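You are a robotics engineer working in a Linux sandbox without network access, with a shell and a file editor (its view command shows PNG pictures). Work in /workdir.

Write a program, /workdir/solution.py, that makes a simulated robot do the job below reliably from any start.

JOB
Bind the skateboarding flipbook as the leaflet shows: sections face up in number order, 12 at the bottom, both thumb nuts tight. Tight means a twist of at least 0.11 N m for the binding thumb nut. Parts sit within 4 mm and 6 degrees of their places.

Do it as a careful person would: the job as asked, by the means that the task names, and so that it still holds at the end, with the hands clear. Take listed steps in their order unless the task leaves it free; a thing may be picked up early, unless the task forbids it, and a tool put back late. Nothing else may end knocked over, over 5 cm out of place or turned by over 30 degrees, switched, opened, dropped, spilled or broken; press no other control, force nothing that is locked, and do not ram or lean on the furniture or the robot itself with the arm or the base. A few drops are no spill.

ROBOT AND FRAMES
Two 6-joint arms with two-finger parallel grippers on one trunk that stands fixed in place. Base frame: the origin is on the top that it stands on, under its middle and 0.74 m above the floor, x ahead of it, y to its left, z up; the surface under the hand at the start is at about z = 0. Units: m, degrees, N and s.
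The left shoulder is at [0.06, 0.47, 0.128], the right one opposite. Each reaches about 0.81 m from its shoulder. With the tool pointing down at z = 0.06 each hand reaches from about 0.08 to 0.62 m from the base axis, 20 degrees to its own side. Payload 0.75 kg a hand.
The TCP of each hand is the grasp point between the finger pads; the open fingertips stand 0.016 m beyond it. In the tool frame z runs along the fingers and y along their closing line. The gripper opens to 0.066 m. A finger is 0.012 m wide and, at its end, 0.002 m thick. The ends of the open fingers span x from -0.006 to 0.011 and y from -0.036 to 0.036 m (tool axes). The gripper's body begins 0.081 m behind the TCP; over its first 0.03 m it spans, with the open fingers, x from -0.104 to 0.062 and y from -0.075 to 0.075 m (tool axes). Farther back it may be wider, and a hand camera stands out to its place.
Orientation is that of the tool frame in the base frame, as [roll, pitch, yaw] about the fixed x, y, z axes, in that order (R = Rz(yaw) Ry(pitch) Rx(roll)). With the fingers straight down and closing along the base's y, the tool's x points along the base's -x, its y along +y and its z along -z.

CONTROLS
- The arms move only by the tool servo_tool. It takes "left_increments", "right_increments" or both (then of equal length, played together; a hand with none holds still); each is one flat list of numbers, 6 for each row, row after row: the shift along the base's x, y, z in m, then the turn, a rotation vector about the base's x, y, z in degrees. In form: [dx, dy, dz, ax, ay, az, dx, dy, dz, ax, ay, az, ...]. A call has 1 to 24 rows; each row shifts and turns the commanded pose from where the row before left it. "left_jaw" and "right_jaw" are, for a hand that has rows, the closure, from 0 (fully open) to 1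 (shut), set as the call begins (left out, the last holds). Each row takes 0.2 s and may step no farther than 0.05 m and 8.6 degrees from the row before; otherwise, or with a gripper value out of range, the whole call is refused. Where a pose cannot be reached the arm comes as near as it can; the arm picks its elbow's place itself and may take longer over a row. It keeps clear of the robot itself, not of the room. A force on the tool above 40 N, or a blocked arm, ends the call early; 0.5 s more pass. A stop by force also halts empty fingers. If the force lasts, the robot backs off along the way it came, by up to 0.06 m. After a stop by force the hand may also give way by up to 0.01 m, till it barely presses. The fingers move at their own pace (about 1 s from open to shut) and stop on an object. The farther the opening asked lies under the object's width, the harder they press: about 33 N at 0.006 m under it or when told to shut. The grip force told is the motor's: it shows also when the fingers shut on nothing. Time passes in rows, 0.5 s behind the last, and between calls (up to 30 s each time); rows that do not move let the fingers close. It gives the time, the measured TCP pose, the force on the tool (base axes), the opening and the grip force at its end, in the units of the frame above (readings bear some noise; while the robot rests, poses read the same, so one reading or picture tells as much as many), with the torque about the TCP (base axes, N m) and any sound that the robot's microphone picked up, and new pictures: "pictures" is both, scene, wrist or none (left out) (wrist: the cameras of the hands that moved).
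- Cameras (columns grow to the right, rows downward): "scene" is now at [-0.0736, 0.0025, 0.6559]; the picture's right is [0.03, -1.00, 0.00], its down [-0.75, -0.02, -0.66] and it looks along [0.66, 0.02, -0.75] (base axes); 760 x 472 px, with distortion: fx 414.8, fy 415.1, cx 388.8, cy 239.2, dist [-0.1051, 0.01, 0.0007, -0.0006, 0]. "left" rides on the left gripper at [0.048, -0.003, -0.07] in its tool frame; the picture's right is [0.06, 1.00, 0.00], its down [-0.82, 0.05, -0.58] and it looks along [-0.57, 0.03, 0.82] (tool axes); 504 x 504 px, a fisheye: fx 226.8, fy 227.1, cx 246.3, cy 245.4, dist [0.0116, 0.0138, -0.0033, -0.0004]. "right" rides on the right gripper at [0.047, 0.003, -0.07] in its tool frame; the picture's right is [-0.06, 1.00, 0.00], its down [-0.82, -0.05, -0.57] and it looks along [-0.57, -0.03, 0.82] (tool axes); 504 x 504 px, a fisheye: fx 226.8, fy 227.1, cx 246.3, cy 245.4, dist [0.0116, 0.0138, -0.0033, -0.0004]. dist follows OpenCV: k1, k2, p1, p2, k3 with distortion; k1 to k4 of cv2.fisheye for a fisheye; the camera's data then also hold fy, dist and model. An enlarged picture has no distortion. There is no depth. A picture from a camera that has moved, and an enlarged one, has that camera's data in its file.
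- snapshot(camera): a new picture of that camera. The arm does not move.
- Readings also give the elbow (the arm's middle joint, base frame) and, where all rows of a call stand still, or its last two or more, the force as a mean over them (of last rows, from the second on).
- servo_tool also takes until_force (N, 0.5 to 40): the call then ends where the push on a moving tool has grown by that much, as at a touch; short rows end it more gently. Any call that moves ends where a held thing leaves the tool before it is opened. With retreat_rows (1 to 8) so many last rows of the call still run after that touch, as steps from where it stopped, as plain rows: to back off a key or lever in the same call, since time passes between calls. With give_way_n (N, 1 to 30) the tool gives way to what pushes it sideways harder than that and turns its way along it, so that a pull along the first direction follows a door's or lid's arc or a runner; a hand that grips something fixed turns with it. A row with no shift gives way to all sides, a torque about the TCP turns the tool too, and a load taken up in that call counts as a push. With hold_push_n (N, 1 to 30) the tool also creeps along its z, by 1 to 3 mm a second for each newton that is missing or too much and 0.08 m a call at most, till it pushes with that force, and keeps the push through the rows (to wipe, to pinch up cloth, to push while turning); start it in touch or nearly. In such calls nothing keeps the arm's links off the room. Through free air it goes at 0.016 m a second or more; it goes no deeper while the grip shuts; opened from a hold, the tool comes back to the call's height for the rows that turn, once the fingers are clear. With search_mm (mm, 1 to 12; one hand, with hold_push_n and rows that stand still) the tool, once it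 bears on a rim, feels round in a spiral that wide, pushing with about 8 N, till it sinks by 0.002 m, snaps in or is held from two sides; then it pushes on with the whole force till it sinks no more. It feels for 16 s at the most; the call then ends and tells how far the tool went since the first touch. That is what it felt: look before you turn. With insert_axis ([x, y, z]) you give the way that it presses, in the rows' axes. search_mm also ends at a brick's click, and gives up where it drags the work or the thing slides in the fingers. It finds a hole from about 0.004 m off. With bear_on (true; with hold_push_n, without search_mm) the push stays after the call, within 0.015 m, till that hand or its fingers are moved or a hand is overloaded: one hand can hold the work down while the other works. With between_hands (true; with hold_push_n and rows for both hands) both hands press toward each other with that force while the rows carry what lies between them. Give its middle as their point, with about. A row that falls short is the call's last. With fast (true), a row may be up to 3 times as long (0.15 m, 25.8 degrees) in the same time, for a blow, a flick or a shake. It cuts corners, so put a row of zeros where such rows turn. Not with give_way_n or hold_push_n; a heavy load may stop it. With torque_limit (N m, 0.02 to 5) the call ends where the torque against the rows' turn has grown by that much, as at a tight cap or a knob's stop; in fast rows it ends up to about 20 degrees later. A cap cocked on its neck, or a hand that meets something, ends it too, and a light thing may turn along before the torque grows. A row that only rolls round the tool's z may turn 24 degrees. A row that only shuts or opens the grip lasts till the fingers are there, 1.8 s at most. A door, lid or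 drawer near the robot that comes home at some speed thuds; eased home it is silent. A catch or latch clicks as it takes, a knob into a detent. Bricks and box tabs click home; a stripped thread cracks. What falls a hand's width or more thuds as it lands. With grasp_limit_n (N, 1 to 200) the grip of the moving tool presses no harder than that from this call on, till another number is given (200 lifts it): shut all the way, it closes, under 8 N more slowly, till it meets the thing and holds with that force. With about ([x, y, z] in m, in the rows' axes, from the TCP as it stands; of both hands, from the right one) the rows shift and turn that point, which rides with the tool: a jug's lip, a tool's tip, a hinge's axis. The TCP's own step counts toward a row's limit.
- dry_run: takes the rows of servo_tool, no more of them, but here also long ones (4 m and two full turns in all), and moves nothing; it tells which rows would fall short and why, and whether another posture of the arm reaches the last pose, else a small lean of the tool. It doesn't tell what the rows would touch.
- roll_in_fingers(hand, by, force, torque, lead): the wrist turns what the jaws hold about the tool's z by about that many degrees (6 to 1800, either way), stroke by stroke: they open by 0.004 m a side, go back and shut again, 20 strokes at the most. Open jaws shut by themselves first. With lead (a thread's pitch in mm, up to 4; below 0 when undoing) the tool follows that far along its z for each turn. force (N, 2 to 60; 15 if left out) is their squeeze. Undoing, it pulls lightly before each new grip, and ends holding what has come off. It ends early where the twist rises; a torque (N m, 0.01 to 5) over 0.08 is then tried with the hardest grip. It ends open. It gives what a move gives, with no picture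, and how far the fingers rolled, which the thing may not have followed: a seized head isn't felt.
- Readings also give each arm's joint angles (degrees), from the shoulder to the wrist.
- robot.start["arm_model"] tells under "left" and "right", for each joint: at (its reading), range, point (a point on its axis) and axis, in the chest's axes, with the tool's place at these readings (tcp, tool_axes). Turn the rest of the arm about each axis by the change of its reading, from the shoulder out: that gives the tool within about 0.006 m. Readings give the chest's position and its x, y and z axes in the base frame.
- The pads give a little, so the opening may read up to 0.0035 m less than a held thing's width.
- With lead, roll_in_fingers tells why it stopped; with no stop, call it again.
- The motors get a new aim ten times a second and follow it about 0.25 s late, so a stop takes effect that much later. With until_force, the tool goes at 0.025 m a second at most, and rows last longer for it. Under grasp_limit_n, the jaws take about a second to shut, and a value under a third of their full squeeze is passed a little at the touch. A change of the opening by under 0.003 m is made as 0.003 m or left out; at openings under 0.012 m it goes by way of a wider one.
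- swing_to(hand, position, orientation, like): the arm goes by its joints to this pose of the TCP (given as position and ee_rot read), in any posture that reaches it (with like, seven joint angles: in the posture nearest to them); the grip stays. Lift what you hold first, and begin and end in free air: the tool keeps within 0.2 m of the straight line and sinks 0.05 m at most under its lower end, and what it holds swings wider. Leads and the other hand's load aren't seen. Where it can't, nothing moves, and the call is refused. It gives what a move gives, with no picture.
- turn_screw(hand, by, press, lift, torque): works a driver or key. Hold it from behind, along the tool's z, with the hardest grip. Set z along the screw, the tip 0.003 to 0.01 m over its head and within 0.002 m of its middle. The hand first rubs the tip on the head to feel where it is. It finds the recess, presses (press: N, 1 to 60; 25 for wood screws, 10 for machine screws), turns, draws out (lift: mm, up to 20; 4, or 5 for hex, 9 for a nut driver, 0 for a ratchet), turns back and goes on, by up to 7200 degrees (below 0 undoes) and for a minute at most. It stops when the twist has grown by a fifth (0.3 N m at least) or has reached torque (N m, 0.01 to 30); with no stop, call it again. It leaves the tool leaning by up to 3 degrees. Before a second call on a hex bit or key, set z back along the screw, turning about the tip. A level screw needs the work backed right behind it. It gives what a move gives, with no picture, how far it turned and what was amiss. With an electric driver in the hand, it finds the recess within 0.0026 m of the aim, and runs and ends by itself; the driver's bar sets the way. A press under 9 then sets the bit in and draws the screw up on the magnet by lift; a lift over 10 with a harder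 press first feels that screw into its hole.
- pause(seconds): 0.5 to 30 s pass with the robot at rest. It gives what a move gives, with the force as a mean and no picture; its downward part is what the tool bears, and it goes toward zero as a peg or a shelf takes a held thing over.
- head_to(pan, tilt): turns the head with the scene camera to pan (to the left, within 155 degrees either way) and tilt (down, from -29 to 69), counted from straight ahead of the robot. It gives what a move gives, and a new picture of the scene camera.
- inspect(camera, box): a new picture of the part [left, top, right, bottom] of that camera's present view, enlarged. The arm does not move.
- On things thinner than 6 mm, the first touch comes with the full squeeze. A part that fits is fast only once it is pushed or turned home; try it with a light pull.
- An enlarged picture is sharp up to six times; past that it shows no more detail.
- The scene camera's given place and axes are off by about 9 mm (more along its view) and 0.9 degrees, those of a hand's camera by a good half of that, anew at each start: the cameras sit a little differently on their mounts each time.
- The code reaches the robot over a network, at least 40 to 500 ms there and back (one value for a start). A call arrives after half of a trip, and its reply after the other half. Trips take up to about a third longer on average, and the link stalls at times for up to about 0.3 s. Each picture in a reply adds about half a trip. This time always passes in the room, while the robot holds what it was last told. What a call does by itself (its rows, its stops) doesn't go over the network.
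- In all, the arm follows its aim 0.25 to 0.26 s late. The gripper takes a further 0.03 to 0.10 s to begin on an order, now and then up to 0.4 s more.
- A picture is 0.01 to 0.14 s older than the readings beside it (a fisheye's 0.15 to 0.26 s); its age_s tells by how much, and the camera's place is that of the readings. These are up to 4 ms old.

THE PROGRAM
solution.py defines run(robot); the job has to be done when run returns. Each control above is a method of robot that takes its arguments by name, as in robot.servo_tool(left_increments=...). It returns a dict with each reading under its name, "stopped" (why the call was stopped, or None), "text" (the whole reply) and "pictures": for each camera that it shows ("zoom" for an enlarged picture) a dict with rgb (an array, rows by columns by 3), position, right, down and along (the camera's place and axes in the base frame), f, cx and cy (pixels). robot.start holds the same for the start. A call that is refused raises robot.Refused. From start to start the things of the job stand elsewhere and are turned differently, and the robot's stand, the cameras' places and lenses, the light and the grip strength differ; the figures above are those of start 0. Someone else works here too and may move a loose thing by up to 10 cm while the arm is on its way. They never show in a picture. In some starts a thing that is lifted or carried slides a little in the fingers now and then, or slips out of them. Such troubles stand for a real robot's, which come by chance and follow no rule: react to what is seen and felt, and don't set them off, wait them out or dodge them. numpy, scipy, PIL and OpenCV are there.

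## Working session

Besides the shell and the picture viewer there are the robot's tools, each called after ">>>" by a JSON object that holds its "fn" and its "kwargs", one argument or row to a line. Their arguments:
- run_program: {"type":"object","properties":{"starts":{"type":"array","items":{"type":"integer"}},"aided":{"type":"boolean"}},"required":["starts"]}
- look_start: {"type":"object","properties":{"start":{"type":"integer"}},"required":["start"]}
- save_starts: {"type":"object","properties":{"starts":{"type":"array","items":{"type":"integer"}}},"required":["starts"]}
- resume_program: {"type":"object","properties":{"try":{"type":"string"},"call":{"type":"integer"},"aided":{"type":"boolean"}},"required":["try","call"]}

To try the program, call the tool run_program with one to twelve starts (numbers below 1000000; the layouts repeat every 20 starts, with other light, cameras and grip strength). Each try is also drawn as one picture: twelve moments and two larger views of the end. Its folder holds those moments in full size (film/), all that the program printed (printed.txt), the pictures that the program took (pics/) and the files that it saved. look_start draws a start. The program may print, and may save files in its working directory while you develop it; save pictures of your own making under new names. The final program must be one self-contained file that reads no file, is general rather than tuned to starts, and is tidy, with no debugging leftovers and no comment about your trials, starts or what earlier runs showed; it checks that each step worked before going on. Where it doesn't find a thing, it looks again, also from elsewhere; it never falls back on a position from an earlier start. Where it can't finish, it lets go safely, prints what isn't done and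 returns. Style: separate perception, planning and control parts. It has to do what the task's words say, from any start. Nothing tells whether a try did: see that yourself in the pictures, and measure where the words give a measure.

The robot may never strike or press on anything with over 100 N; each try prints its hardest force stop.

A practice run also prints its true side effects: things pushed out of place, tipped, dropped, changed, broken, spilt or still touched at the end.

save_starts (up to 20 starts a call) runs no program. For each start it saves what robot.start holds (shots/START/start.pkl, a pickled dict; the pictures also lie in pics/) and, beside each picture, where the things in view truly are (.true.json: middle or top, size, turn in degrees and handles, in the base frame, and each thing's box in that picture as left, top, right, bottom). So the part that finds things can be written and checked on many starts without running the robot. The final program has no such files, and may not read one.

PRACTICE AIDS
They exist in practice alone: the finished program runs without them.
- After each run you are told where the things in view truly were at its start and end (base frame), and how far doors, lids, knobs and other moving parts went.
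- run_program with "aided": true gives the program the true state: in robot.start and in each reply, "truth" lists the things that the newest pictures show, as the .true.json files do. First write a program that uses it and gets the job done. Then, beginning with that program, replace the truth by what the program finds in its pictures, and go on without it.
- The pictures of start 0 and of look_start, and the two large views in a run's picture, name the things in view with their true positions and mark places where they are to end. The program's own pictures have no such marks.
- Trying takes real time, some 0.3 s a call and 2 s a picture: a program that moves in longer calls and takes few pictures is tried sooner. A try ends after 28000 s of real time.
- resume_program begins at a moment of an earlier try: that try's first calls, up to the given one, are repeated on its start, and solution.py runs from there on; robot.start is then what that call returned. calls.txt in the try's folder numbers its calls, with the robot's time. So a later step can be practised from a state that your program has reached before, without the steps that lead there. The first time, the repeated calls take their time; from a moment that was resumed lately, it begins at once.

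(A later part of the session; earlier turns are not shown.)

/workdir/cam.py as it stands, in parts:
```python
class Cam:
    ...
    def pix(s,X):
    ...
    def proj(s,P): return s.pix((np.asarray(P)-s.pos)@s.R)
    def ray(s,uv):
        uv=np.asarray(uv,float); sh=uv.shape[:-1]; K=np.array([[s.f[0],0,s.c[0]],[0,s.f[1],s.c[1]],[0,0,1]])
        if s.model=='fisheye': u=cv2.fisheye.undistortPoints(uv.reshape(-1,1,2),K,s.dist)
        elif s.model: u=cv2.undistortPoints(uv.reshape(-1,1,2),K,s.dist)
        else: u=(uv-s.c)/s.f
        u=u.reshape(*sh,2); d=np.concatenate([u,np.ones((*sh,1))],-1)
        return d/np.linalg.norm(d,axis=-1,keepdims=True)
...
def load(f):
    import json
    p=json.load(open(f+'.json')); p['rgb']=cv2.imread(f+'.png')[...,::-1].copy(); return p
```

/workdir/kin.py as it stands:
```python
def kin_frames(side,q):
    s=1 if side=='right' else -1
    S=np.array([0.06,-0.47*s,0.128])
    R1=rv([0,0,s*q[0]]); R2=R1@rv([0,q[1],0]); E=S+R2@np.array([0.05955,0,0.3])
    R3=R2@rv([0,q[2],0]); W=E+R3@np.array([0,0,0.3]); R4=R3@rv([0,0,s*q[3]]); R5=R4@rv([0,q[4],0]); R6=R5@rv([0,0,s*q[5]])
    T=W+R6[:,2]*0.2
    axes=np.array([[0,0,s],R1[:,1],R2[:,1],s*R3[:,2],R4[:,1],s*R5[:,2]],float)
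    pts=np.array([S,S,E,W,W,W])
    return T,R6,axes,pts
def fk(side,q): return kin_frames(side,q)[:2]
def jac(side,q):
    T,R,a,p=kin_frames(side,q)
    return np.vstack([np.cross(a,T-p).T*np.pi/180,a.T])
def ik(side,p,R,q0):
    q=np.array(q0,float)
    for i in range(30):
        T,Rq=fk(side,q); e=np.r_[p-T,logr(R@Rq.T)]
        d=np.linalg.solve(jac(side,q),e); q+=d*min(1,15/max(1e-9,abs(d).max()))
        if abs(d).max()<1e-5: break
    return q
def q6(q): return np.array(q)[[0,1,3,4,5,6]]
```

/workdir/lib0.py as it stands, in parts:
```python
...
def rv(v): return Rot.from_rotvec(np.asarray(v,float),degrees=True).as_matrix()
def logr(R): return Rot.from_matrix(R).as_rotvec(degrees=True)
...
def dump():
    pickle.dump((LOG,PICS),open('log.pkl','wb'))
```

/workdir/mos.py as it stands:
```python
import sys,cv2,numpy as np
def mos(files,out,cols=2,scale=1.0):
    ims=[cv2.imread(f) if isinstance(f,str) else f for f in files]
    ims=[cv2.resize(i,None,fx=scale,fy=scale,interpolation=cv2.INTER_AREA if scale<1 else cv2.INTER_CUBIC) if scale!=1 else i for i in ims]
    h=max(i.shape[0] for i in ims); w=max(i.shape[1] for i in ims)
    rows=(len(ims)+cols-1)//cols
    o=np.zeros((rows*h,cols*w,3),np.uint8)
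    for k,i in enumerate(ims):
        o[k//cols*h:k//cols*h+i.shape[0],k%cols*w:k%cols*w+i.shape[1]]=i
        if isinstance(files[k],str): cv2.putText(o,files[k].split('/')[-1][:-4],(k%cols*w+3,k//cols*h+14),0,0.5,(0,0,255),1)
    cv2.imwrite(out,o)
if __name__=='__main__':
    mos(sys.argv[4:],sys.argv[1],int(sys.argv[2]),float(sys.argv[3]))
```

```bash
cd /workdir && cat > an2.py <<'E'
exec(open('gt.py').read())
out=pickle.load(open('an1.pkl','rb'))
cal={}
for (st,side),D in out.items():
    Ms=[]
    for q,p,R,p0,R0,n,e in D:
        T,Rt=fk(side,q); Ms.append(np.r_[(p0-T)@Rt*1000,logr(Rt.T@R0)])
    Ms=np.array(Ms); m=np.median(Ms,0); print(st,side,'given mount',m,Ms.std(0))
    def res(x):
        o=[]
        for q,p,R,p0,R0,n,e in D:
            T,Rt=fk(side,q+x[:6]); 
            o.append(np.r_[(T+Rt@(m[:3]+x[6:9])*1e-3-p)*1000/0.4,logr(Rt@rv(x[9:12])@rv(m[3:])@R.T)/0.12])
        return np.r_[np.ravel(o),x[:6]/3,x[6:9]/10,x[9:12]/0.6]
    r=least_squares(res,np.zeros(12)); x=r.x
    sd=np.sqrt(np.diag(np.linalg.inv(r.jac.T@r.jac)))
    print(' dq',x[:6],'dm',x[6:]); print(' sd',sd.round(2))
    E=r.fun[:-12].reshape(-1,6)*[.4,.4,.4,.12,.12,.12]; print(E.round(2))
    cal[st,side]=(x[:6],(m[:3]+x[6:9])*1e-3,rv(x[9:12])@rv(m[3:]))
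pickle.dump(cal,open('an2.pkl','wb'))
E
python3 an2.py
```

```text
0 left given mount [ 47.2554  -2.7304 -69.9912 -28.101  -26.4148  83.5611] [0.2636 0.2601 0.2784 0.0506 0.0656 0.0357]
 dq [-0.0346 -1.4821  2.2131  2.2341 -3.0909 -0.8107] dm [-2.3614 -4.2496 -8.3698  0.2494 -0.043   0.0454]
 sd [0.02 0.03 0.06 0.04 0.07 0.59 0.14 0.48 0.37 0.04 0.03 0.59]
[[ 0.42  0.35 -0.65 -0.04  0.27 -0.05]
 [-0.56 -1.13  0.11  0.12 -0.01  0.1 ]
 [ 0.17  0.56 -1.51 -0.15  0.22 -0.17]
 [-0.76  1.05 -0.59 -0.06 -0.06 -0.02]
 [ 0.19 -0.86 -1.07  0.03  0.15 -0.07]
 [-0.26 -2.02 -0.79  0.35  0.22 -0.1 ]
 [ 1.74 -0.24  0.5  -0.09 -0.07 -0.26]
 [-1.39 -2.22 -2.18  0.58  0.36  0.23]
 [-0.49 -1.3  -1.02  0.48  0.05 -0.01]
 [ 0.07 -0.69  0.04  0.14 -0.2  -0.3 ]
 [ 0.95  1.18  0.83 -0.    0.19  0.05]
 [ 1.97 -0.01  3.42 -0.22  0.11 -0.14]
 [-0.19  0.74  1.09 -0.15  0.09  0.15]
 [ 1.39  0.17  2.21  0.07  0.14  0.12]]
0 right given mount [ 46.8763   3.0887 -70.1231 -26.8893 -28.5639  90.2279] [0.347  0.448  0.3143 0.044  0.0822 0.0551]
 dq [-1.923  -0.3006  0.231   4.0738  0.5539 -1.5779] dm [-2.8145 -1.4843  2.4022 -0.2647 -0.3114 -0.0593]
 sd [0.02 0.03 0.06 0.03 0.07 0.59 0.12 0.47 0.36 0.03 0.03 0.59]
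[[ 0.2   0.1   0.27 -0.22  0.23  0.  ]
 [-0.37 -1.14 -0.11  0.48 -0.06 -0.14]
 [ 0.03 -0.27  0.48 -0.4   0.2  -0.03]
 [-1.02 -1.11 -0.01  0.05 -0.05 -0.1 ]
 [-0.08  0.89  0.33 -0.15 -0.12 -0.06]
 [-0.92  1.88  0.16 -0.16 -0.24 -0.05]
 [-0.06  0.92 -0.08  0.18  0.14  0.05]
 [-1.41  1.06  0.89 -0.32 -0.34 -0.18]
 [-1.22  1.46  0.7  -0.38  0.07 -0.17]
 [-1.26  0.68 -0.25 -0.16  0.43 -0.25]
 [ 1.48  0.81 -1.43 -0.06 -0.24 -0.02]
 [ 2.12 -0.81  0.52  0.45  0.32  0.07]
 [ 0.03 -0.22 -0.69  0.09 -0.6  -0.02]
 [ 1.32  0.9  -0.1  -0.01 -0.04 -0.  ]]
8 left given mount [ 47.3761  -2.8114 -70.1271 -28.1643 -26.4968  83.6239] [0.3484 0.4148 0.1606 0.0656 0.0549 0.0418]
 dq [ 0.9937 -1.0934  1.6715 -0.0943 -3.3629  0.8151] dm [ 4.1737  1.4944 -5.9813  0.0792 -0.0883 -0.0378]
 sd [0.02 0.04 0.05 0.04 0.07 0.59 0.12 0.54 0.37 0.04 0.03 0.59]
[[ 0.7   0.2  -0.3  -0.16  0.22 -0.03]
 [-0.38 -0.7  -0.06  0.23  0.06  0.02]
 [ 0.16 -0.68 -0.81 -0.24  0.21 -0.15]
 [-0.53  0.24 -0.46 -0.11 -0.12 -0.09]
 [ 0.29 -0.12 -0.73  0.02  0.15 -0.07]
 [ 0.86 -0.24 -1.04  0.13  0.19 -0.05]
 [ 1.17  0.62  0.4  -0.05 -0.14 -0.16]
 [ 0.55 -2.46 -1.37  0.49  0.43  0.17]
 [ 0.74 -2.1  -0.65  0.39 -0.12 -0.02]
 [ 0.54 -1.21 -0.35  0.16 -0.34 -0.21]
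 [ 0.8   2.13  1.52 -0.19  0.48  0.02]
 [ 0.82  2.12  1.29 -0.01  0.14 -0.05]
 [-0.77  1.34  1.13 -0.26  0.23 -0.04]
 [-1.15  1.26  1.14  0.07 -0.14  0.02]]
8 right given mount [ 47.5964   3.2875 -69.6636 -26.8666 -28.5479  90.2921] [0.6712 0.3588 0.3115 0.0542 0.0433 0.0602]
 dq [ 1.3728  0.3312 -0.2115 -3.4389 -0.356   0.239 ] dm [-2.8302  0.6263  5.2127 -0.0262 -0.1091  0.0071]
 sd [0.02 0.03 0.06 0.03 0.07 0.59 0.12 0.47 0.36 0.03 0.03 0.59]
[[ 0.09 -0.3   0.09  0.1   0.16  0.01]
 [ 0.11 -0.42  0.04  0.06 -0.18 -0.09]
 [ 0.01  0.48  0.78 -0.07  0.13 -0.01]
 [ 0.24 -0.6  -0.27  0.22  0.02  0.03]
 [-0.62  0.23  0.37 -0.   -0.1   0.02]
 [ 0.05 -0.84  0.23 -0.06 -0.11 -0.05]
 [ 0.05 -1.27 -0.13  0.23 -0.05  0.1 ]
 [ 1.16 -0.15  1.11 -0.06  0.05 -0.05]
 [ 1.28  0.05  0.3  -0.02  0.06 -0.12]
 [ 1.43  0.09  0.04  0.16 -0.03 -0.  ]
 [-0.87 -0.26 -0.49 -0.05  0.05  0.08]
 [-0.56 -0.38 -0.5   0.04 -0.02  0.02]
 [-1.93  0.27 -0.89 -0.1  -0.22  0.05]
 [-0.4  -0.8  -0.36 -0.02  0.08  0.04]]
```

```bash
cd /workdir && cat > an3.py <<'E'
exec(open('gt.py').read())
out=pickle.load(open('an1.pkl','rb'))
def torques(side,q):
    T,R,a,p=kin_frames(side,q); S,E,W=p[0],p[2],p[3]
    g=np.array([0,0,-9.81]); 
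    masses=[((S+E)/2,0.8,2),((E+W)/2,0.7,3),(W,0.2,4),(W+R[:,2]*0.09+R[:,0]*0.005,0.7,6)]
    t=np.zeros(6)
    for c,m,n in masses:
        for i in range(n): t[i]+=a[i]@np.cross(c-p[i],m*g)
    return t
def fit(D,side,mode):
    Ms=np.array([np.r_[(p0-fk(side,q)[0])@fk(side,q)[1]*1000,logr(fk(side,q)[1].T@R0)] for q,p,R,p0,R0,n,e in D]); m=np.median(Ms,0)
    tq=[torques(side,d[0]) for d in D]
    def res(x):
        o=[]
        for (q,p,R,p0,R0,n,e),t in zip(D,tq):
            dq=x[:6].copy()
            if 'flex' in mode: dq+=x[12:18]*t
            if 'lash' in mode: dq+=x[18:24]*np.tanh(t/0.03)
            if 'gain' in mode: dq+=x[24:30]*(q-[0,20,80,0,90,0])/57
            if 'ecc' in mode: dq+=x[36:42]*np.sin(np.radians(q))+x[42:48]*np.cos(np.radians(q))
            T,Rt=fk(side,q+dq)
            if 'base' in mode: T=rv(x[33:36]*[1,1,0])@(T-[0.06,0.47*(1 if side=='left' else -1),0.128])+[0.06,0.47*(1 if side=='left' else -1),0.128]+x[30:33]*1e-3; Rt=rv(x[33:36]*[1,1,0])@Rt
            o.append(np.r_[(T+Rt@(m[:3]+x[6:9])*1e-3-p)*1000/0.4,logr(Rt@rv(x[9:12])@rv(m[3:])@R.T)/0.12])
        return np.r_[np.ravel(o),x[:6]/3,x[6:9]/10,x[9:12]/0.6,x[12:18]/1,x[18:24]/0.5,x[24:30]/1,x[30:33]/3,x[33:36]/0.5,x[36:48]/1]
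    r=least_squares(res,np.zeros(48)); x=r.x
    E=r.fun[:-48].reshape(-1,6)*[.4,.4,.4,.12,.12,.12]
    return x,E
if __name__=='__main__':
  for mode in ([],['flex'],['lash'],['flex','lash'],['gain'],['base'],['ecc'],['flex','lash','base'],['flex','lash','gain']):
    print(mode)
    for (st,side),D in out.items():
        x,E=fit(D,side,mode)
        print('  ',st,side,'rms',np.sqrt((E**2).mean(0)).round(2),'dq',x[:6].round(1),'m',x[6:12].round(1),*[(k,x[a:b].round(2)) for k,a,b in (('flex',12,18),('lash',18,24),('gain',24,30),('base',30,36)) if k in mode])
E
python3 an3.py
```

```text
[]
   0 left rms [0.97 1.09 1.45 0.24 0.18 0.15] dq [-0.  -1.5  2.2  2.2 -3.1 -0.8] m [-2.4 -4.2 -8.4  0.2 -0.   0. ]
   0 right rms [1.06 0.99 0.57 0.27 0.27 0.11] dq [-1.9 -0.3  0.2  4.1  0.6 -1.6] m [-2.8 -1.5  2.4 -0.3 -0.3 -0.1]
   8 left rms [0.73 1.36 0.91 0.22 0.24 0.1 ] dq [ 1.  -1.1  1.7 -0.1 -3.4  0.8] m [ 4.2  1.5 -6.   0.1 -0.1 -0. ]
   8 right rms [0.86 0.55 0.51 0.11 0.11 0.06] dq [ 1.4  0.3 -0.2 -3.4 -0.4  0.2] m [-2.8  0.6  5.2 -0.  -0.1  0. ]
['flex']
   0 left rms [1.05 0.98 0.34 0.21 0.12 0.12] dq [-0.  -3.2  2.   2.2 -3.1 -0.8] m [-2.5 -4.2 -7.5  0.2  0.   0. ] ('flex', array([-0.  ,  0.22,  0.07,  0.78, -0.65, -0.02]))
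   0 right rms [1.   0.94 0.55 0.3  0.23 0.13] dq [-1.9 -0.1  0.1  4.1  0.5 -1.6] m [-2.8 -1.4  2.1 -0.3 -0.3 -0.1] ('flex', array([-0.  , -0.03,  0.05, -1.02,  0.32,  0.01]))
   8 left rms [0.62 1.15 0.48 0.24 0.19 0.06] dq [ 1.  -2.4  2.6 -0.1 -3.3  0.9] m [ 4.   1.5 -5.4  0.  -0.  -0. ] ('flex', array([-0.  ,  0.21, -0.29,  1.01, -0.3 , -0.02]))
   8 right rms [0.85 0.53 0.32 0.08 0.1  0.06] dq [ 1.4  0.6  0.2 -3.4 -0.5  0.2] m [-3.   0.5  4.5 -0.  -0.2  0. ] ('flex', array([-0.  , -0.03, -0.11, -0.2 , -0.77, -0.01]))
['lash']
   0 left rms [0.95 1.08 1.46 0.26 0.16 0.15] dq [-0.  -1.4  2.2  2.3 -3.1 -0.8] m [-2.4 -4.2 -8.5  0.2 -0.1  0. ] ('lash', array([ 0.  , -0.04,  0.06,  0.04, -0.08, -0.26]))
   0 right rms [1.02 0.93 0.59 0.3  0.23 0.12] dq [-1.9 -0.3  0.2  4.   0.5 -1.6] m [-2.8 -1.4  2.3 -0.3 -0.3 -0.1] ('lash', array([-0.  , -0.01,  0.01, -0.14,  0.08,  0.11]))
   8 left rms [0.68 1.34 0.94 0.25 0.21 0.08] dq [ 1.  -1.1  1.6 -0.1 -3.4  0.8] m [ 4.1  1.6 -6.   0.  -0.1 -0. ] ('lash', array([-0.  , -0.03,  0.05,  0.1 , -0.08, -0.26]))
   8 right rms [0.85 0.56 0.51 0.09 0.1  0.06] dq [ 1.4  0.3 -0.2 -3.4 -0.4  0.2] m [-2.9  0.6  5.   0.  -0.2  0. ] ('lash', array([ 0.  ,  0.01, -0.01,  0.02, -0.1 , -0.01]))
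['flex', 'lash']
   0 left rms [1.05 0.98 0.34 0.21 0.12 0.12] dq [-0.  -3.1  1.9  2.2 -3.1 -0.8] m [-2.5 -4.2 -7.5  0.2  0.   0. ] ('flex', array([ 0.  ,  0.22,  0.07,  0.81, -0.44, -0.02])) ('lash', array([ 0.  , -0.09,  0.05, -0.01, -0.04, -0.13]))
   0 right rms [1.   0.94 0.53 0.3  0.22 0.12] dq [-1.9 -0.1  0.1  4.1  0.5 -1.6] m [-2.8 -1.4  2.1 -0.3 -0.3 -0.1] ('flex', array([ 0.  , -0.03,  0.03, -0.54, -0.13,  0.01])) ('lash', array([-0.  , -0.  ,  0.  , -0.08,  0.09,  0.07]))
   8 left rms [0.62 1.16 0.48 0.24 0.18 0.06] dq [ 1.  -2.3  2.5 -0.1 -3.3  0.9] m [ 4.   1.5 -5.4  0.  -0.1 -0. ] ('flex', array([ 0.  ,  0.21, -0.28,  0.76, -0.03, -0.02])) ('lash', array([ 0.  , -0.06,  0.07,  0.04, -0.06, -0.17]))
   8 right rms [0.84 0.53 0.33 0.07 0.1  0.06] dq [ 1.4  0.6  0.2 -3.4 -0.5  0.2] m [-3.   0.5  4.5 -0.  -0.2  0. ] ('flex', array([-0.  , -0.03, -0.11, -0.54, -0.81, -0.01])) ('lash', array([-0.  ,  0.02,  0.01,  0.05,  0.01, -0.06]))
['gain']
   0 left rms [0.43 0.67 0.34 0.22 0.13 0.17] dq [-0.7 -1.7  2.3  2.2 -3.1 -0.8] m [-2.2 -4.9 -7.4  0.2  0.1  0. ] ('gain', array([ 0.75,  0.85, -0.33, -0.5 ,  0.08,  0.01]))
   0 right rms [0.55 0.78 0.59 0.29 0.24 0.19] dq [-2.3 -0.4  0.5  4.1  0.4 -1.7] m [-2.6 -0.9  2.  -0.3 -0.3 -0.1] ('gain', array([ 0.45, -0.49, -0.44,  0.45, -0.23,  0.04]))
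   8 left rms [0.65 0.69 0.53 0.25 0.19 0.09] dq [ 0.7 -0.9  1.2 -0.1 -3.   0.8] m [ 3.8  1.1 -4.4  0.  -0.1 -0. ] ('gain', array([ 0.35,  2.14,  1.06, -0.5 ,  0.38,  0.01]))
   8 right rms [0.48 0.43 0.33 0.08 0.1  0.05] dq [ 1.7  0.5 -0.3 -3.4 -0.3  0.3] m [-3.1  0.2  4.4 -0.  -0.2  0. ] ('gain', array([-0.4 ,  0.23,  0.5 ,  0.16,  0.64, -0.04]))
['base']
   0 left rms [0.3  0.68 0.35 0.16 0.11 0.07] dq [-0.6  0.7 -0.1  2.5 -2.4 -1.3] m [ -2.   -4.8 -10.1   0.1  -0.    0.1] ('base', array([-7.9 ,  3.58, -1.48, -0.33, -0.75,  0.  ]))
   0 right rms [0.49 0.72 0.45 0.2  0.2  0.09] dq [-1.2  0.2  0.2  3.9  0.5 -0.9] m [-2.1 -0.8  1.9 -0.3 -0.4 -0. ] ('base', array([ 2.68, -3.92, -0.59,  0.5 , -0.26,  0.  ]))
   8 left rms [0.49 0.73 0.34 0.16 0.16 0.04] dq [ 0.   0.2  0.3  0.1 -2.9 -0.1] m [ 3.7  1.4 -6.4 -0.1 -0.1  0. ] ('base', array([-8.63, -0.01, -1.23, -0.2 , -0.46,  0.  ]))
   8 right rms [0.45 0.35 0.29 0.11 0.11 0.06] dq [ 1.1 -0.1 -0.1 -3.5 -0.1 -0. ] m [-3.2  0.2  4.7 -0.  -0.1 -0. ] ('base', array([-0.74,  2.78, -2.34, -0.07,  0.12,  0.  ]))
['ecc']
   0 left rms [0.41 0.64 0.33 0.21 0.14 0.15] dq [-0.9 -2.3  2.5  2.9 -2.3 -0.7] m [-2.2 -4.9 -7.3  0.2  0.1  0. ]
   0 right rms [0.47 0.77 0.42 0.29 0.24 0.18] dq [-0.2  0.7  1.2  3.4  0.9 -1.6] m [-2.6 -0.9  1.4 -0.3 -0.3 -0.1]
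   8 left rms [0.57 0.65 0.48 0.23 0.19 0.1 ] dq [-0.9 -1.9  0.4  0.4 -3.   0.9] m [ 3.8  1.1 -4.   0.  -0.1 -0. ]
   8 right rms [0.46 0.42 0.28 0.09 0.11 0.03] dq [ 2.1  0.9 -0.3 -3.1 -0.5  0.2] m [-3.1  0.2  4.3 -0.  -0.2  0. ]
['flex', 'lash', 'base']
   0 left rms [0.29 0.62 0.34 0.13 0.09 0.06] dq [-0.4 -0.4  0.5  2.3 -2.4 -1.1] m [ -2.   -4.7 -10.2   0.1  -0.    0.1] ('flex', array([ 0.  ,  0.12, -0.06,  0.55, -0.35, -0.01])) ('lash', array([-0.  , -0.01,  0.01, -0.06, -0.04, -0.07])) ('base', array([-6.07,  3.01, -3.02, -0.63, -0.65,  0.  ]))
   0 right rms [0.5  0.69 0.49 0.16 0.17 0.08] dq [-1.1 -0.6  1.2  3.7  0.6 -0.7] m [-2.1 -0.8  1.3 -0.3 -0.4 -0. ] ('flex', array([-0.  ,  0.1 , -0.25,  0.17, -0.38,  0.01])) ('lash', array([ 0.  , -0.02,  0.03, -0.1 ,  0.02,  0.09])) ('base', array([ 3.75, -3.55, -2.35,  0.67, -0.18,  0.  ]))
   8 left rms [0.49 0.69 0.37 0.15 0.15 0.04] dq [ 0.1 -0.1 -0.3 -0.1 -2.9 -0. ] m [ 3.7  1.4 -6.3 -0.1 -0.1 -0. ] ('flex', array([-0.  ,  0.06,  0.17,  0.54,  0.27, -0.01])) ('lash', array([ 0.  , -0.  , -0.01, -0.07, -0.07, -0.07])) ('base', array([-8.66, -0.61, -1.43, -0.39, -0.34,  0.  ]))
   8 right rms [0.43 0.37 0.27 0.07 0.1  0.05] dq [ 1.1 -0.2  0.1 -3.5 -0.1  0. ] m [-3.3  0.1  3.9 -0.  -0.2 -0. ] ('flex', array([ 0.  ,  0.01, -0.03, -0.4 , -0.6 ,  0.01])) ('lash', array([-0.  , -0.01,  0.  , -0.01, -0.04,  0.05])) ('base', array([-0.14,  2.86, -3.22, -0.03,  0.06,  0.  ]))
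['flex', 'lash', 'gain']
   0 left rms [0.42 0.69 0.29 0.21 0.13 0.17] dq [-0.7 -2.1  1.5  2.2 -3.1 -0.8] m [-2.2 -4.8 -7.4  0.2  0.1  0. ] ('flex', array([-0.  ,  0.07,  0.21,  0.48, -0.61, -0.04])) ('lash', array([ 0.  , -0.06,  0.04,  0.06,  0.04, -0.31])) ('gain', array([ 0.77,  0.45, -0.33, -0.03,  0.  ,  0.02]))
   0 right rms [0.49 0.69 0.4  0.28 0.24 0.19] dq [-2.3  3.1 -1.2  4.   0.5 -1.7] m [-2.5 -0.8  2.4 -0.3 -0.3 -0.1] ('flex', array([ 0.  , -0.54,  0.46, -0.64, -0.51,  0.  ])) ('lash', array([-0.  ,  0.09, -0.03, -0.03,  0.15,  0.03])) ('gain', array([ 0.5 ,  2.57, -0.25, -0.03, -0.04,  0.05]))
   8 left rms [0.63 0.7  0.46 0.24 0.18 0.09] dq [ 0.7 -3.2  1.4 -0.1 -3.   0.8] m [ 3.8  1.2 -4.6  0.  -0.1 -0. ] ('flex', array([-0.  ,  0.37, -0.06,  0.41,  0.32, -0.02])) ('lash', array([ 0.  , -0.09,  0.04,  0.07, -0.03, -0.19])) ('gain', array([ 0.35,  0.  ,  1.12, -0.06,  0.55,  0.02]))
   8 right rms [0.48 0.43 0.3  0.08 0.1  0.05] dq [ 1.7  1.1 -0.7 -3.4 -0.2  0.3] m [-3.1  0.2  4.6 -0.  -0.2  0. ] ('flex', array([ 0.  , -0.11,  0.11, -0.2 ,  0.16,  0.01])) ('lash', array([-0.  ,  0.03, -0.02,  0.02, -0.04,  0.04])) ('gain', array([-0.4 ,  0.8 ,  0.53,  0.13,  0.63, -0.04]))
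```

```bash
cd /workdir && cat > an4.py <<'E'
exec(open('gt.py').read())
from mos import mos
ims=[]
for st in (0,8):
    LOG,PICS=pickle.load(open(f'runs/008_start{st}/log.pkl','rb'))
    for P in PICS:
        if P['name']=='jaw':
            print(st,P['side'],P['rA'][P['side']+'_grip_width'],{k:v for k,v in P['pic'].items() if k in('f','cx','cy')})
            if P['rA'][P['side']+'_grip_width']>0.06:
                im=P['pic']['rgb'][...,::-1]
                ims+= [cv2.resize(im[120:240,40:160],None,fx=3,fy=3,interpolation=cv2.INTER_CUBIC),cv2.resize(im[120:240,370:490],None,fx=3,fy=3,interpolation=cv2.INTER_CUBIC)]
mos(ims,'pics/a.png',4)
E
python3 an4.py
```

```text
0 left 0.066 {'f': 436.2, 'cx': 241.7, 'cy': 266.3}
0 left 0.056 {'f': 436.2, 'cx': 241.7, 'cy': 266.3}
0 left 0.04 {'f': 436.2, 'cx': 241.7, 'cy': 266.3}
0 left 0.018 {'f': 436.2, 'cx': 241.7, 'cy': 266.3}
0 left 0.0 {'f': 436.2, 'cx': 241.7, 'cy': 266.3}
0 right 0.066 {'f': 436.2, 'cx': 241.7, 'cy': 266.3}
0 right 0.056 {'f': 436.2, 'cx': 241.7, 'cy': 266.3}
0 right 0.04 {'f': 436.2, 'cx': 241.7, 'cy': 266.3}
0 right 0.018 {'f': 436.2, 'cx': 241.7, 'cy': 266.3}
0 right 0.0 {'f': 436.2, 'cx': 241.7, 'cy': 266.3}
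8 left 0.066 {'f': 436.2, 'cx': 241.7, 'cy': 266.3}
8 left 0.0561 {'f': 436.2, 'cx': 241.7, 'cy': 266.3}
8 left 0.04 {'f': 436.2, 'cx': 241.7, 'cy': 266.3}
8 left 0.018 {'f': 436.2, 'cx': 241.7, 'cy': 266.3}
8 left 0.0 {'f': 436.2, 'cx': 241.7, 'cy': 266.3}
8 right 0.066 {'f': 436.2, 'cx': 241.7, 'cy': 266.3}
8 right 0.0561 {'f': 436.2, 'cx': 241.7, 'cy': 266.3}
8 right 0.04 {'f': 436.2, 'cx': 241.7, 'cy': 266.3}
8 right 0.018 {'f': 436.2, 'cx': 241.7, 'cy': 266.3}
8 right 0.0 {'f': 436.2, 'cx': 241.7, 'cy': 266.3}
```

View /workdir/pics/a.png

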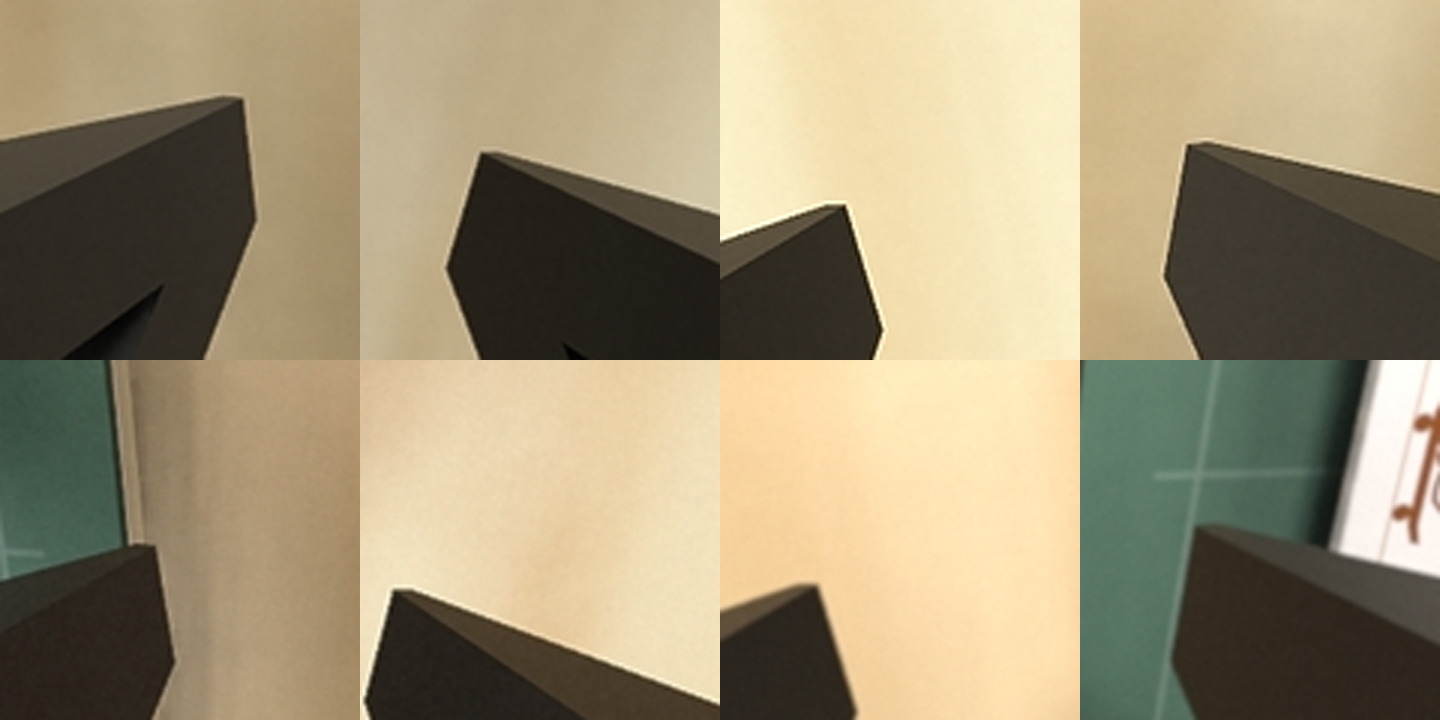

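```bash
cd /workdir && cat > an4.py <<'E'
exec(open('an3.py').read().split("if __name__")[0])
def finger_lines(rgb):
    g=cv2.GaussianBlur(rgb.astype(np.float32),(0,0),0.7)[...,1]
    m=(g<95).astype(np.uint8); m[470:]=0
    n,lab=cv2.connectedComponents(m); res=[]
    for sg in (-1,1):
        col=0 if sg<0 else 503
        ids=[i for i in np.unique(lab[150:450,col]) if i]; 
        i=max(ids,key=lambda i:(lab==i).sum()); c=max(cv2.findContours((lab==i).astype(np.uint8),0,1)[0],key=len)[:,0].astype(float)
        A=c[np.argmin(c[:,1]*1.0+0.6*sg*c[:,0])]; B=c[np.argmin(sg*c[:,0]+0.0*c[:,1]+1e3*(c[:,1]>A[1]+80))]
        def line(P,Q):
            for it in range(3):
                t=(Q-P)/np.linalg.norm(Q-P); nn=np.array([t[1],-t[0]]); pts=P+np.linspace(0,1,25)[:,None]*(Q-P)
                s=np.arange(-6,6.01,.25); S=pts[:,None]+s[None,:,None]*nn
                pr=map_coordinates(g,[S[...,1],S[...,0]],order=1); d=abs(pr[:,8:]-pr[:,:-8]); w=np.clip(d-.6*d.max(1,keepdims=True),0,None)
                E=pts+((w*s[4:-4]).sum(1)/w.sum(1))[:,None]*nn
                vx,vy,x0,y0=cv2.fitLine(E.astype(np.float32),cv2.DIST_HUBER,0,.01,.01).ravel(); v=np.array([vx,vy]);o=np.array([x0,y0])
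                P,Q=o+v*((P-o)@v),o+v*((Q-o)@v)
            return np.cross([*P,1],[*Q,1]),P,Q
        near=lambda X,r,f:(lambda k:k[np.argmin(abs(np.linalg.norm(k-X,axis=1)-r))])(c[f(c)])
        top=line(near(A,12,lambda c:(c[:,1]<A[1]+12)&(sg*(c[:,0]-A[0])>8)),near(A,60,lambda c:(c[:,1]<A[1]+40)&(sg*(c[:,0]-A[0])>20)))
        tip=line(A+(B-A)*.15,A+(B-A)*.8)
        low=line(near(B,10,lambda c:c[:,1]>B[1]+5),near(B,110,lambda c:c[:,1]>B[1]+60))
        X=lambda a,b:(lambda h:h[:2]/h[2])(np.cross(a[0],b[0]))
        res.append((X(top,tip),X(tip,low),top[2],low[2]))
    return res
if __name__=='__main__':
  for st in (0,8):
    LOG,PICS=pickle.load(open(f'runs/008_start{st}/log.pkl','rb'))
    for side in ('left','right'):
        x,E=fit(out[st,side],side,['base','flex'])
        D=out[st,side]; m=np.median([np.r_[(p0-fk(side,q)[0])@fk(side,q)[1]*1000,logr(fk(side,q)[1].T@R0)] for q,p,R,p0,R0,n,e in D],0)
        mp=(m[:3]+x[6:9]); mR=rv(x[9:12])@rv(m[3:])
        obs=[]
        for P in PICS:
            if P['name']=='jaw' and P['side']==side and P['rA'][side+'_grip_width']>0.03:
                try: L=finger_lines(P['pic']['rgb'])
                except Exception as e: print(e); continue
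                obs.append((P['rA'][side+'_grip_width']*1000,np.array(L),Cam(P['pic'])))
                print(st,side,obs[-1][0],np.array(L)[:,:2].ravel().round(1))
        def res(y):
            o=[]
            for w,L,c in obs:
                for k,sg in enumerate((-1,1)):
                    for j in range(2):
                        X=np.array([y[3*j],y[6]+sg*(w/2+y[3*j+1]),y[3*j+2]])
                        o+=list(c.pix((rv([y[7],0,y[8]])@X-mp)@mR)-L[k,j])
            return o
        r=least_squares(res,[6,0,16,-6,0,16,0,0,0],loss='cauchy',f_scale=.5); print('   A',r.x[:3],'B',r.x[3:6],'y0',r.x[6:],'res',np.median(abs(np.array(res(r.x)))),abs(np.array(res(r.x))).max(), 'mount',mp)
E
python3 an4.py
```

```text
0 left 66.0 [120.3 150.3 125.  192.8 410.3 168.7 398.2 209. ]
0 left 56.0 [142.8 151.5 146.2 194.  388.7 167.3 377.9 207.8]
0 left 40.0 [178.7 153.4 180.  196.  354.1 165.2 345.1 205.9]
   A [ 8.5217  0.0292 14.8059] B [-1.5222 -0.2351 14.0215] y0 [ 0.3255 -0.0266  0.3056] res 0.08820544290824728 0.5142856516097254 mount [ 45.2775  -7.4752 -80.141 ]
0 right 66.0 [ 80.7 185.7  93.9 229.6 405.6 165.3 397.4 211.7]
0 right 56.0 [104.9 184.2 116.5 228.4 380.4 166.6 373.9 212.9]
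0 right 40.0 [143.6 181.5 152.9 226.2 340.3 168.7 336.4 215.1]
   A [ 8.4234 -0.0147 13.8624] B [-1.8795 -0.1823 13.5023] y0 [ 0.6253  0.3625 -0.1097] res 0.1334491120839587 0.5324237672328991 mount [ 44.7585   2.3125 -68.834 ]
8 left 66.0 [ 204.6 1456.    73.6   91.   381.2  194.   371.   233.2]
8 left 56.099999999999994 [ 66.7  20.2  73.9  95.  359.6 192.8 350.6 232.3]
attempt to get argmin of an empty sequence
   A [ 9.1065  5.0265 14.6697] B [-1.1378  4.9836 14.3693] y0 [-5.1068 -0.6907 -0.078 ] res 0.06133795190655178 1281.5961485815674 mount [ 51.0959  -1.4549 -76.3995]
attempt to get argmin of an empty sequence
attempt to get argmin of an empty sequence
attempt to get argmin of an empty sequence
numpy/_core/fromnumeric.py:3860: RuntimeWarning: Mean of empty slice.
  return _methods._mean(a, axis=axis, dtype=dtype,
numpy/_core/_methods.py:144: RuntimeWarning: invalid value encountered in scalar divide
  ret = ret.dtype.type(ret / rcount)
Traceback (most recent call last):
  File "/workdir/an4.py", line 49, in <module>
    r=least_squares(res,[6,0,16,-6,0,16,0,0,0],loss='cauchy',f_scale=.5); print('   A',r.x[:3],'B',r.x[3:6],'y0',r.x[6:],'res',np.median(abs(np.array(res(r.x)))),abs(np.array(res(r.x))).max(), 'mount',mp)
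                                                                                                                                                                  ~~~~~~~~~~~~~~~~~~~~~~~~~~~^^
ValueError: zero-size array to reduction operation maximum which has no identity
```

```bash
cd /workdir && cat > an5.py <<'E'
exec(open('gt.py').read())
from mos import mos
out=pickle.load(open('an1.pkl','rb'))
st=0
LOG,PICS=pickle.load(open(f'runs/008_start{st}/log.pkl','rb'))
ims=[];cams=[]
for side in ('left','right'):
    Z=[P for P in PICS if P['side']==side and P['name']=='jig']
    for P,d in zip(Z,out[st,side][10:]):
        c=Cam(P['pic']); c.pos,c.R=d[1],d[2]; cams.append(c)
        im=c.rgb[...,::-1].copy()
        for x in (-0.018,0.018):
            for z in np.arange(0.02,0.081,0.01):
                u=c.proj([0.305+x,-0.05+0.042,z]); cv2.circle(im,(int(u[0]),int(u[1])),1,(255,0,0) if z<0.069 else (0,0,255),-1)
        ims.append(im[100:400,60:440])
        print(side,c.pos,c.f)
mos(ims,'pics/a.png',4)
pickle.dump([(c.pos,c.R,c.f,c.c,c.rgb) for c in cams],open('an5.pkl','wb'))
E
python3 an5.py
```

```text
left [ 0.3051 -0.0262  0.2211] [676.5 676.5]
left [ 0.3047 -0.0576  0.2165] [623.7 623.7]
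left [ 0.349  -0.0315  0.2022] [639.6 639.6]
left [ 0.2658 -0.0857  0.221 ] [627.2 627.2]
right [0.3109 0.0001 0.2124] [668. 668.]
right [0.3094 0.0274 0.2086] [604.5 604.5]
right [0.3543 0.0045 0.1946] [630.2 630.2]
right [ 0.2735 -0.0175  0.197 ] [560.9 560.9]
```

View /workdir/pics/a.png

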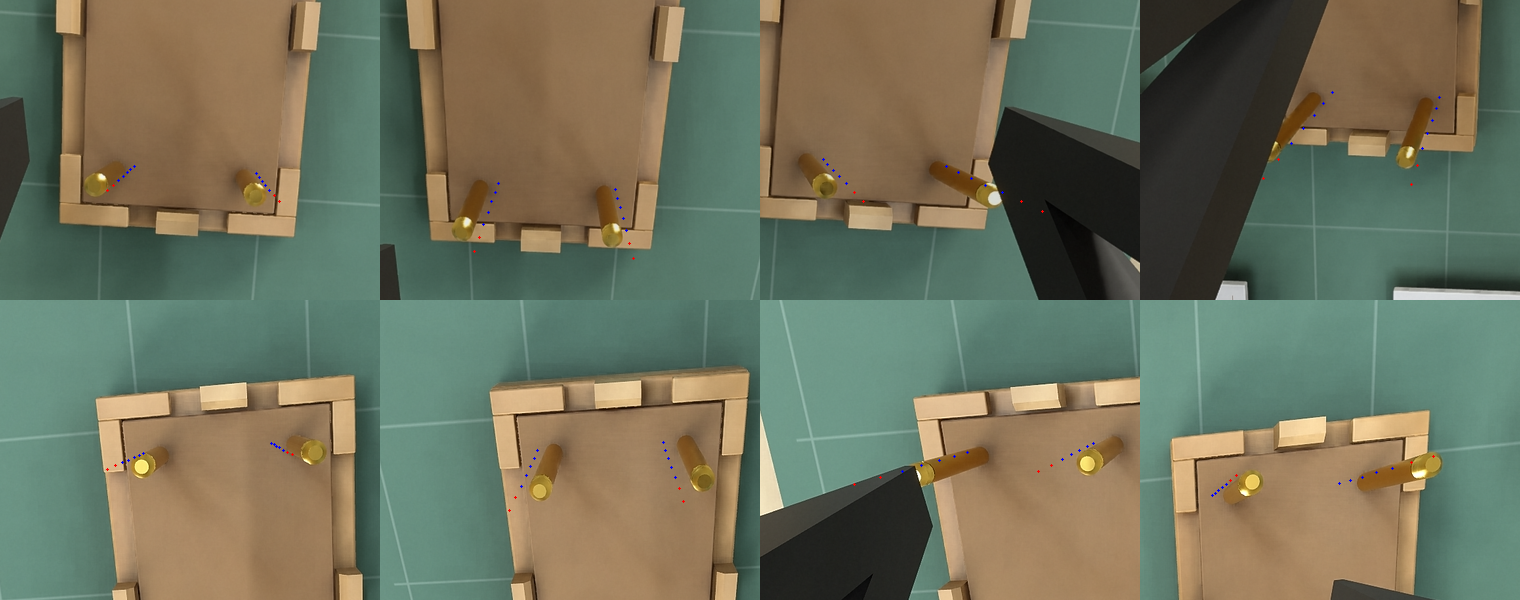

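```bash
cd /workdir && cat > an6.py <<'E'
exec(open('gt.py').read())
C=[]
for p,R,f,c,rgb in pickle.load(open('an5.pkl','rb')):
    k=Cam(dict(position=p,right=R[:,0],down=R[:,1],along=R[:,2],f=f[0],cx=c[0],cy=c[1],rgb=rgb)); C.append(k)
def tri(obs):
    def res(X): return np.concatenate([C[i].proj(X)-(np.array([u-380*(i%4),v-300*(i//4)])+[60,100]) for i,u,v in obs])
    r=least_squares(res,[.3,0,.05]); print(r.x*1000,r.fun.round(1)); return r.x
tri([(0,96,185),(1,462,231),(2,826,188),(4,314,452),(5,704,480),(6,1087,463),(7,1434,464)])
tri([(0,255,195),(1,612,238),(2,995,198),(3,1405,160),(4,142,467),(5,540,491),(7,1254,481)])
print('cover corners')
tri([(0,85,201),(1,448,201),(4,332,402),(5,725,402),(6,1127,408),(7,1402,438)])
tri([(0,279,210),(1,633,208),(4,123,422),(5,515,418),(7,1197,461)])
print('outer corners')
tri([(4,354,376),(5,748,372),(7,1430,411),(1,433,235),(0,61,221)])
tri([(4,97,400),(5,491,390),(6,915,399),(7,1172,440),(1,651,245),(0,295,234),(2,986,225)])
# rectified view
from mos import mos
ims=[]
for i in (0,1,4,5):
  for z in (0.017,):
    xs=np.arange(0.26,0.36,0.00025); ys=np.arange(0.02,-0.09,-0.00025); X,Y=np.meshgrid(xs,ys); u=C[i].proj(np.dstack([X,Y,X*0+z])).astype(np.float32)
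    ims.append(cv2.remap(C[i].rgb,u[...,0],u[...,1],1)[...,::-1])
mos(ims,'pics/a.png',4)
E
python3 an6.py
```

```text
[328.6334  -8.0237  65.8559] [-5.1 -3.3 -3.8 -0.6 -1.1 -1.  -1.5 -2.7 -1.2  2.3 -4.2 -2.1 -2.7 -1.5]
[291.6295  -8.0665  66.9616] [-2.1 -2.8 -2.3  0.5 -0.6 -0.8 -3.2 -0.7 -2.9 -3.4 -2.2  2.2 -2.6 -1. ]
cover corners
[337.3414   1.1293  25.2221] [-3.3 -4.7  2.2 15.4 -6.4  2.3 -6.1  4.2 13.8 -2.4 -1.5  2.9]
[281.1515   0.9676  17.6321] [-6.6 -5.9 -2.   8.9 -1.8  0.4  0.  -1.8 -6.   5. ]
outer corners
[344.3684   8.2056  24.0246] [-2.7 -1.8 -0.7  1.4 -2.4 -0.9 -3.5  1.9 -3.1 -2.7]
[275.4263   7.854   23.4475] [-2.3 -1.7 -2.8  2.9 -2.3 -1.  -1.9 -0.7 -2.7 -0.  -3.4 -2.9 -3.9  0.1]
```

View /workdir/pics/a.png

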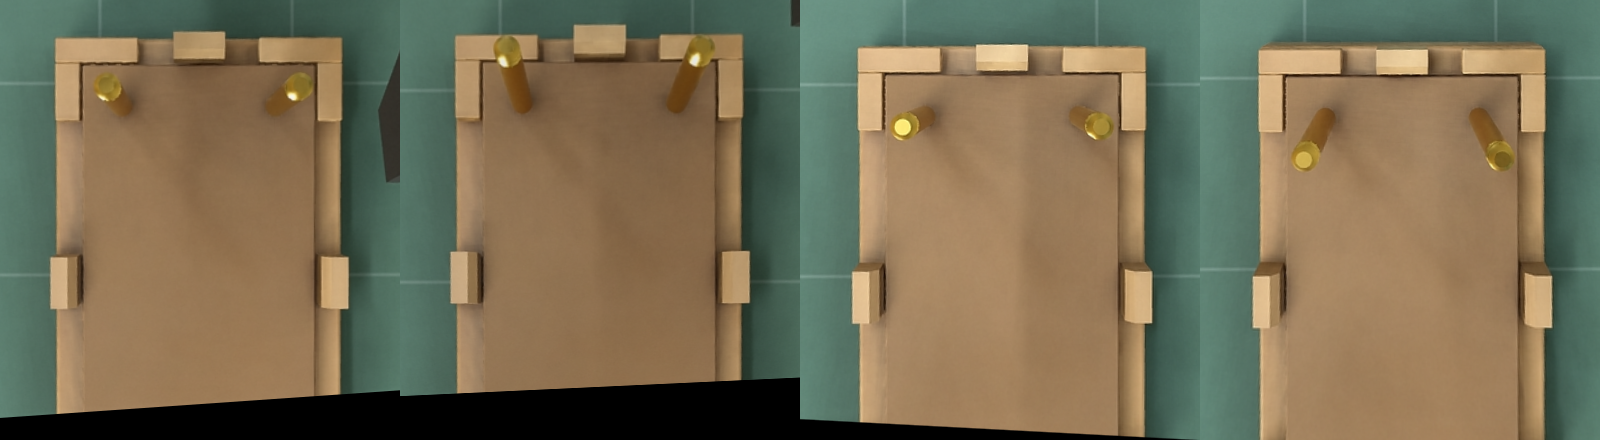

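```bash
cd /workdir && cat > an7.py <<'E'
exec(open('gt.py').read())
for st in (0,8):
  LOG,PICS=pickle.load(open(f'runs/008_start{st}/log.pkl','rb'))
  for a,b in zip(PICS,PICS[1:]):
    if a['name']=='jigwide':
        w,z=Cam(a['pic']),Cam(b['pic'])
        U,V=np.meshgrid(np.arange(504.),np.arange(504.)); u=w.pix(z.ray(np.dstack([U,V]))).astype(np.float32)
        re=cv2.remap(w.rgb[...,0],u[...,0],u[...,1],cv2.INTER_CUBIC).astype(np.float32); zz=cv2.GaussianBlur(z.rgb[...,0].astype(np.float32),(0,0),1.5)
        M=np.eye(2,3,dtype=np.float32); cc,M=cv2.findTransformECC(re,zz,M,cv2.MOTION_AFFINE)
        print(st,a['side'],z.f,z.c,round(cc,3),M@[252,252,1]-252,M[:,:2].ravel(),(w.pos-z.pos)*1000,logr(w.R@z.R.T),a['pic'].get('age_s'))
E
python3 an7.py
```

```text
0 left [676.5 676.5] [269.9 374.2] 0.987 [1.6742 1.9725] [1.0004 0.0001 0.0006 1.0011] [0. 0. 0.] [0.0036 0.0002 0.0002] 0.225
0 left [623.7 623.7] [247.  507.3] 0.988 [1.3645 1.4316] [ 1.0001 -0.0007  0.0011  0.9996] [0. 0. 0.] [0. 0. 0.] 0.226
0 left [639.6 639.6] [ 58.  347.2] 0.991 [1.6305 0.961 ] [ 1.0032 -0.0012  0.0033  1.0057] [0. 0. 0.] [ 0.0036  0.0001 -0.0001] 0.217
0 left [627.2 627.2] [448.1 119.3] 0.993 [1.4578 1.6646] [0.9993 0.0003 0.0002 1.0032] [0.  0.1 0. ] [ 0.0053  0.003  -0.0001] 0.219
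0 right [668. 668.] [241.6 402.6] 0.987 [1.4374 1.3779] [ 1.0008  0.0003 -0.0018  0.9995] [0. 0. 0.] [ 0.      0.0027 -0.0008] 0.236
0 right [604.5 604.5] [258.3 529.5] 0.989 [1.1625 0.9287] [1.001  0.0017 0.0003 1.0016] [0. 0. 0.] [ 0.0002  0.0052 -0.0017] 0.247
0 right [630.2 630.2] [445.8 378.6] 0.993 [1.6015 1.231 ] [1.0014 0.0004 0.0006 1.0006] [0. 0. 0.] [0. 0. 0.] 0.225
0 right [560.9 560.9] [ 43.2 506.6] 0.991 [1.3904 0.9993] [1.0011 0.0012 0.0007 1.0005] [0.1 0.1 0. ] [-0.      0.0027 -0.0009] 0.25
8 left [672. 672.] [268.2 387.9] 0.989 [1.7371 1.7144] [ 1.0002 -0.0004  0.0009  1.0005] [0. 0. 0.] [0.0124 0.006  0.0008] 0.228
8 left [618.1 618.1] [258.4 513.9] 0.989 [1.5793 1.5215] [ 1.0004 -0.0001 -0.0008  1.0001] [0. 0. 0.] [0.0061 0.0054 0.0045] 0.218
8 left [642.3 642.3] [ 64.  347.6] 0.994 [1.6096 1.0847] [ 1.0014 -0.0008  0.0001  1.0019] [ 0.  -0.1  0. ] [ 0.     -0.0027 -0.0009] 0.227
8 left [627.2 627.2] [455.9 133.4] 0.993 [1.4714 1.6443] [ 0.9995 -0.     -0.0004  1.0025] [0.  0.1 0. ] [0.009  0.0031 0.0009] 0.22
8 right [672. 672.] [253.5 390.1] 0.985 [1.3152 1.827 ] [0.9984 0.0015 0.0008 0.9987] [ 0.  -0.1  0. ] [-0.0089  0.0051 -0.0065] 0.196
8 right [610.6 610.6] [261.5 521.5] 0.988 [1.3484 1.2015] [ 0.9985  0.0008 -0.0002  1.0024] [ 0.  -0.1  0. ] [-0.0078  0.0031 -0.003 ] 0.205
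8 right [632.9 632.9] [446.2 368.3] 0.989 [1.4853 1.1389] [0.9965 0.0012 0.0003 0.9995] [-0.1  0.1 -0.1] [0.0001 0.0009 0.0056] 0.205
8 right [575.9 575.9] [ 51.  492.3] 0.992 [1.0716 1.1099] [ 1.0003  0.0003 -0.0015  0.999 ] [ 0.   0.  -0.1] [-0.      0.0018 -0.0065] 0.191
```

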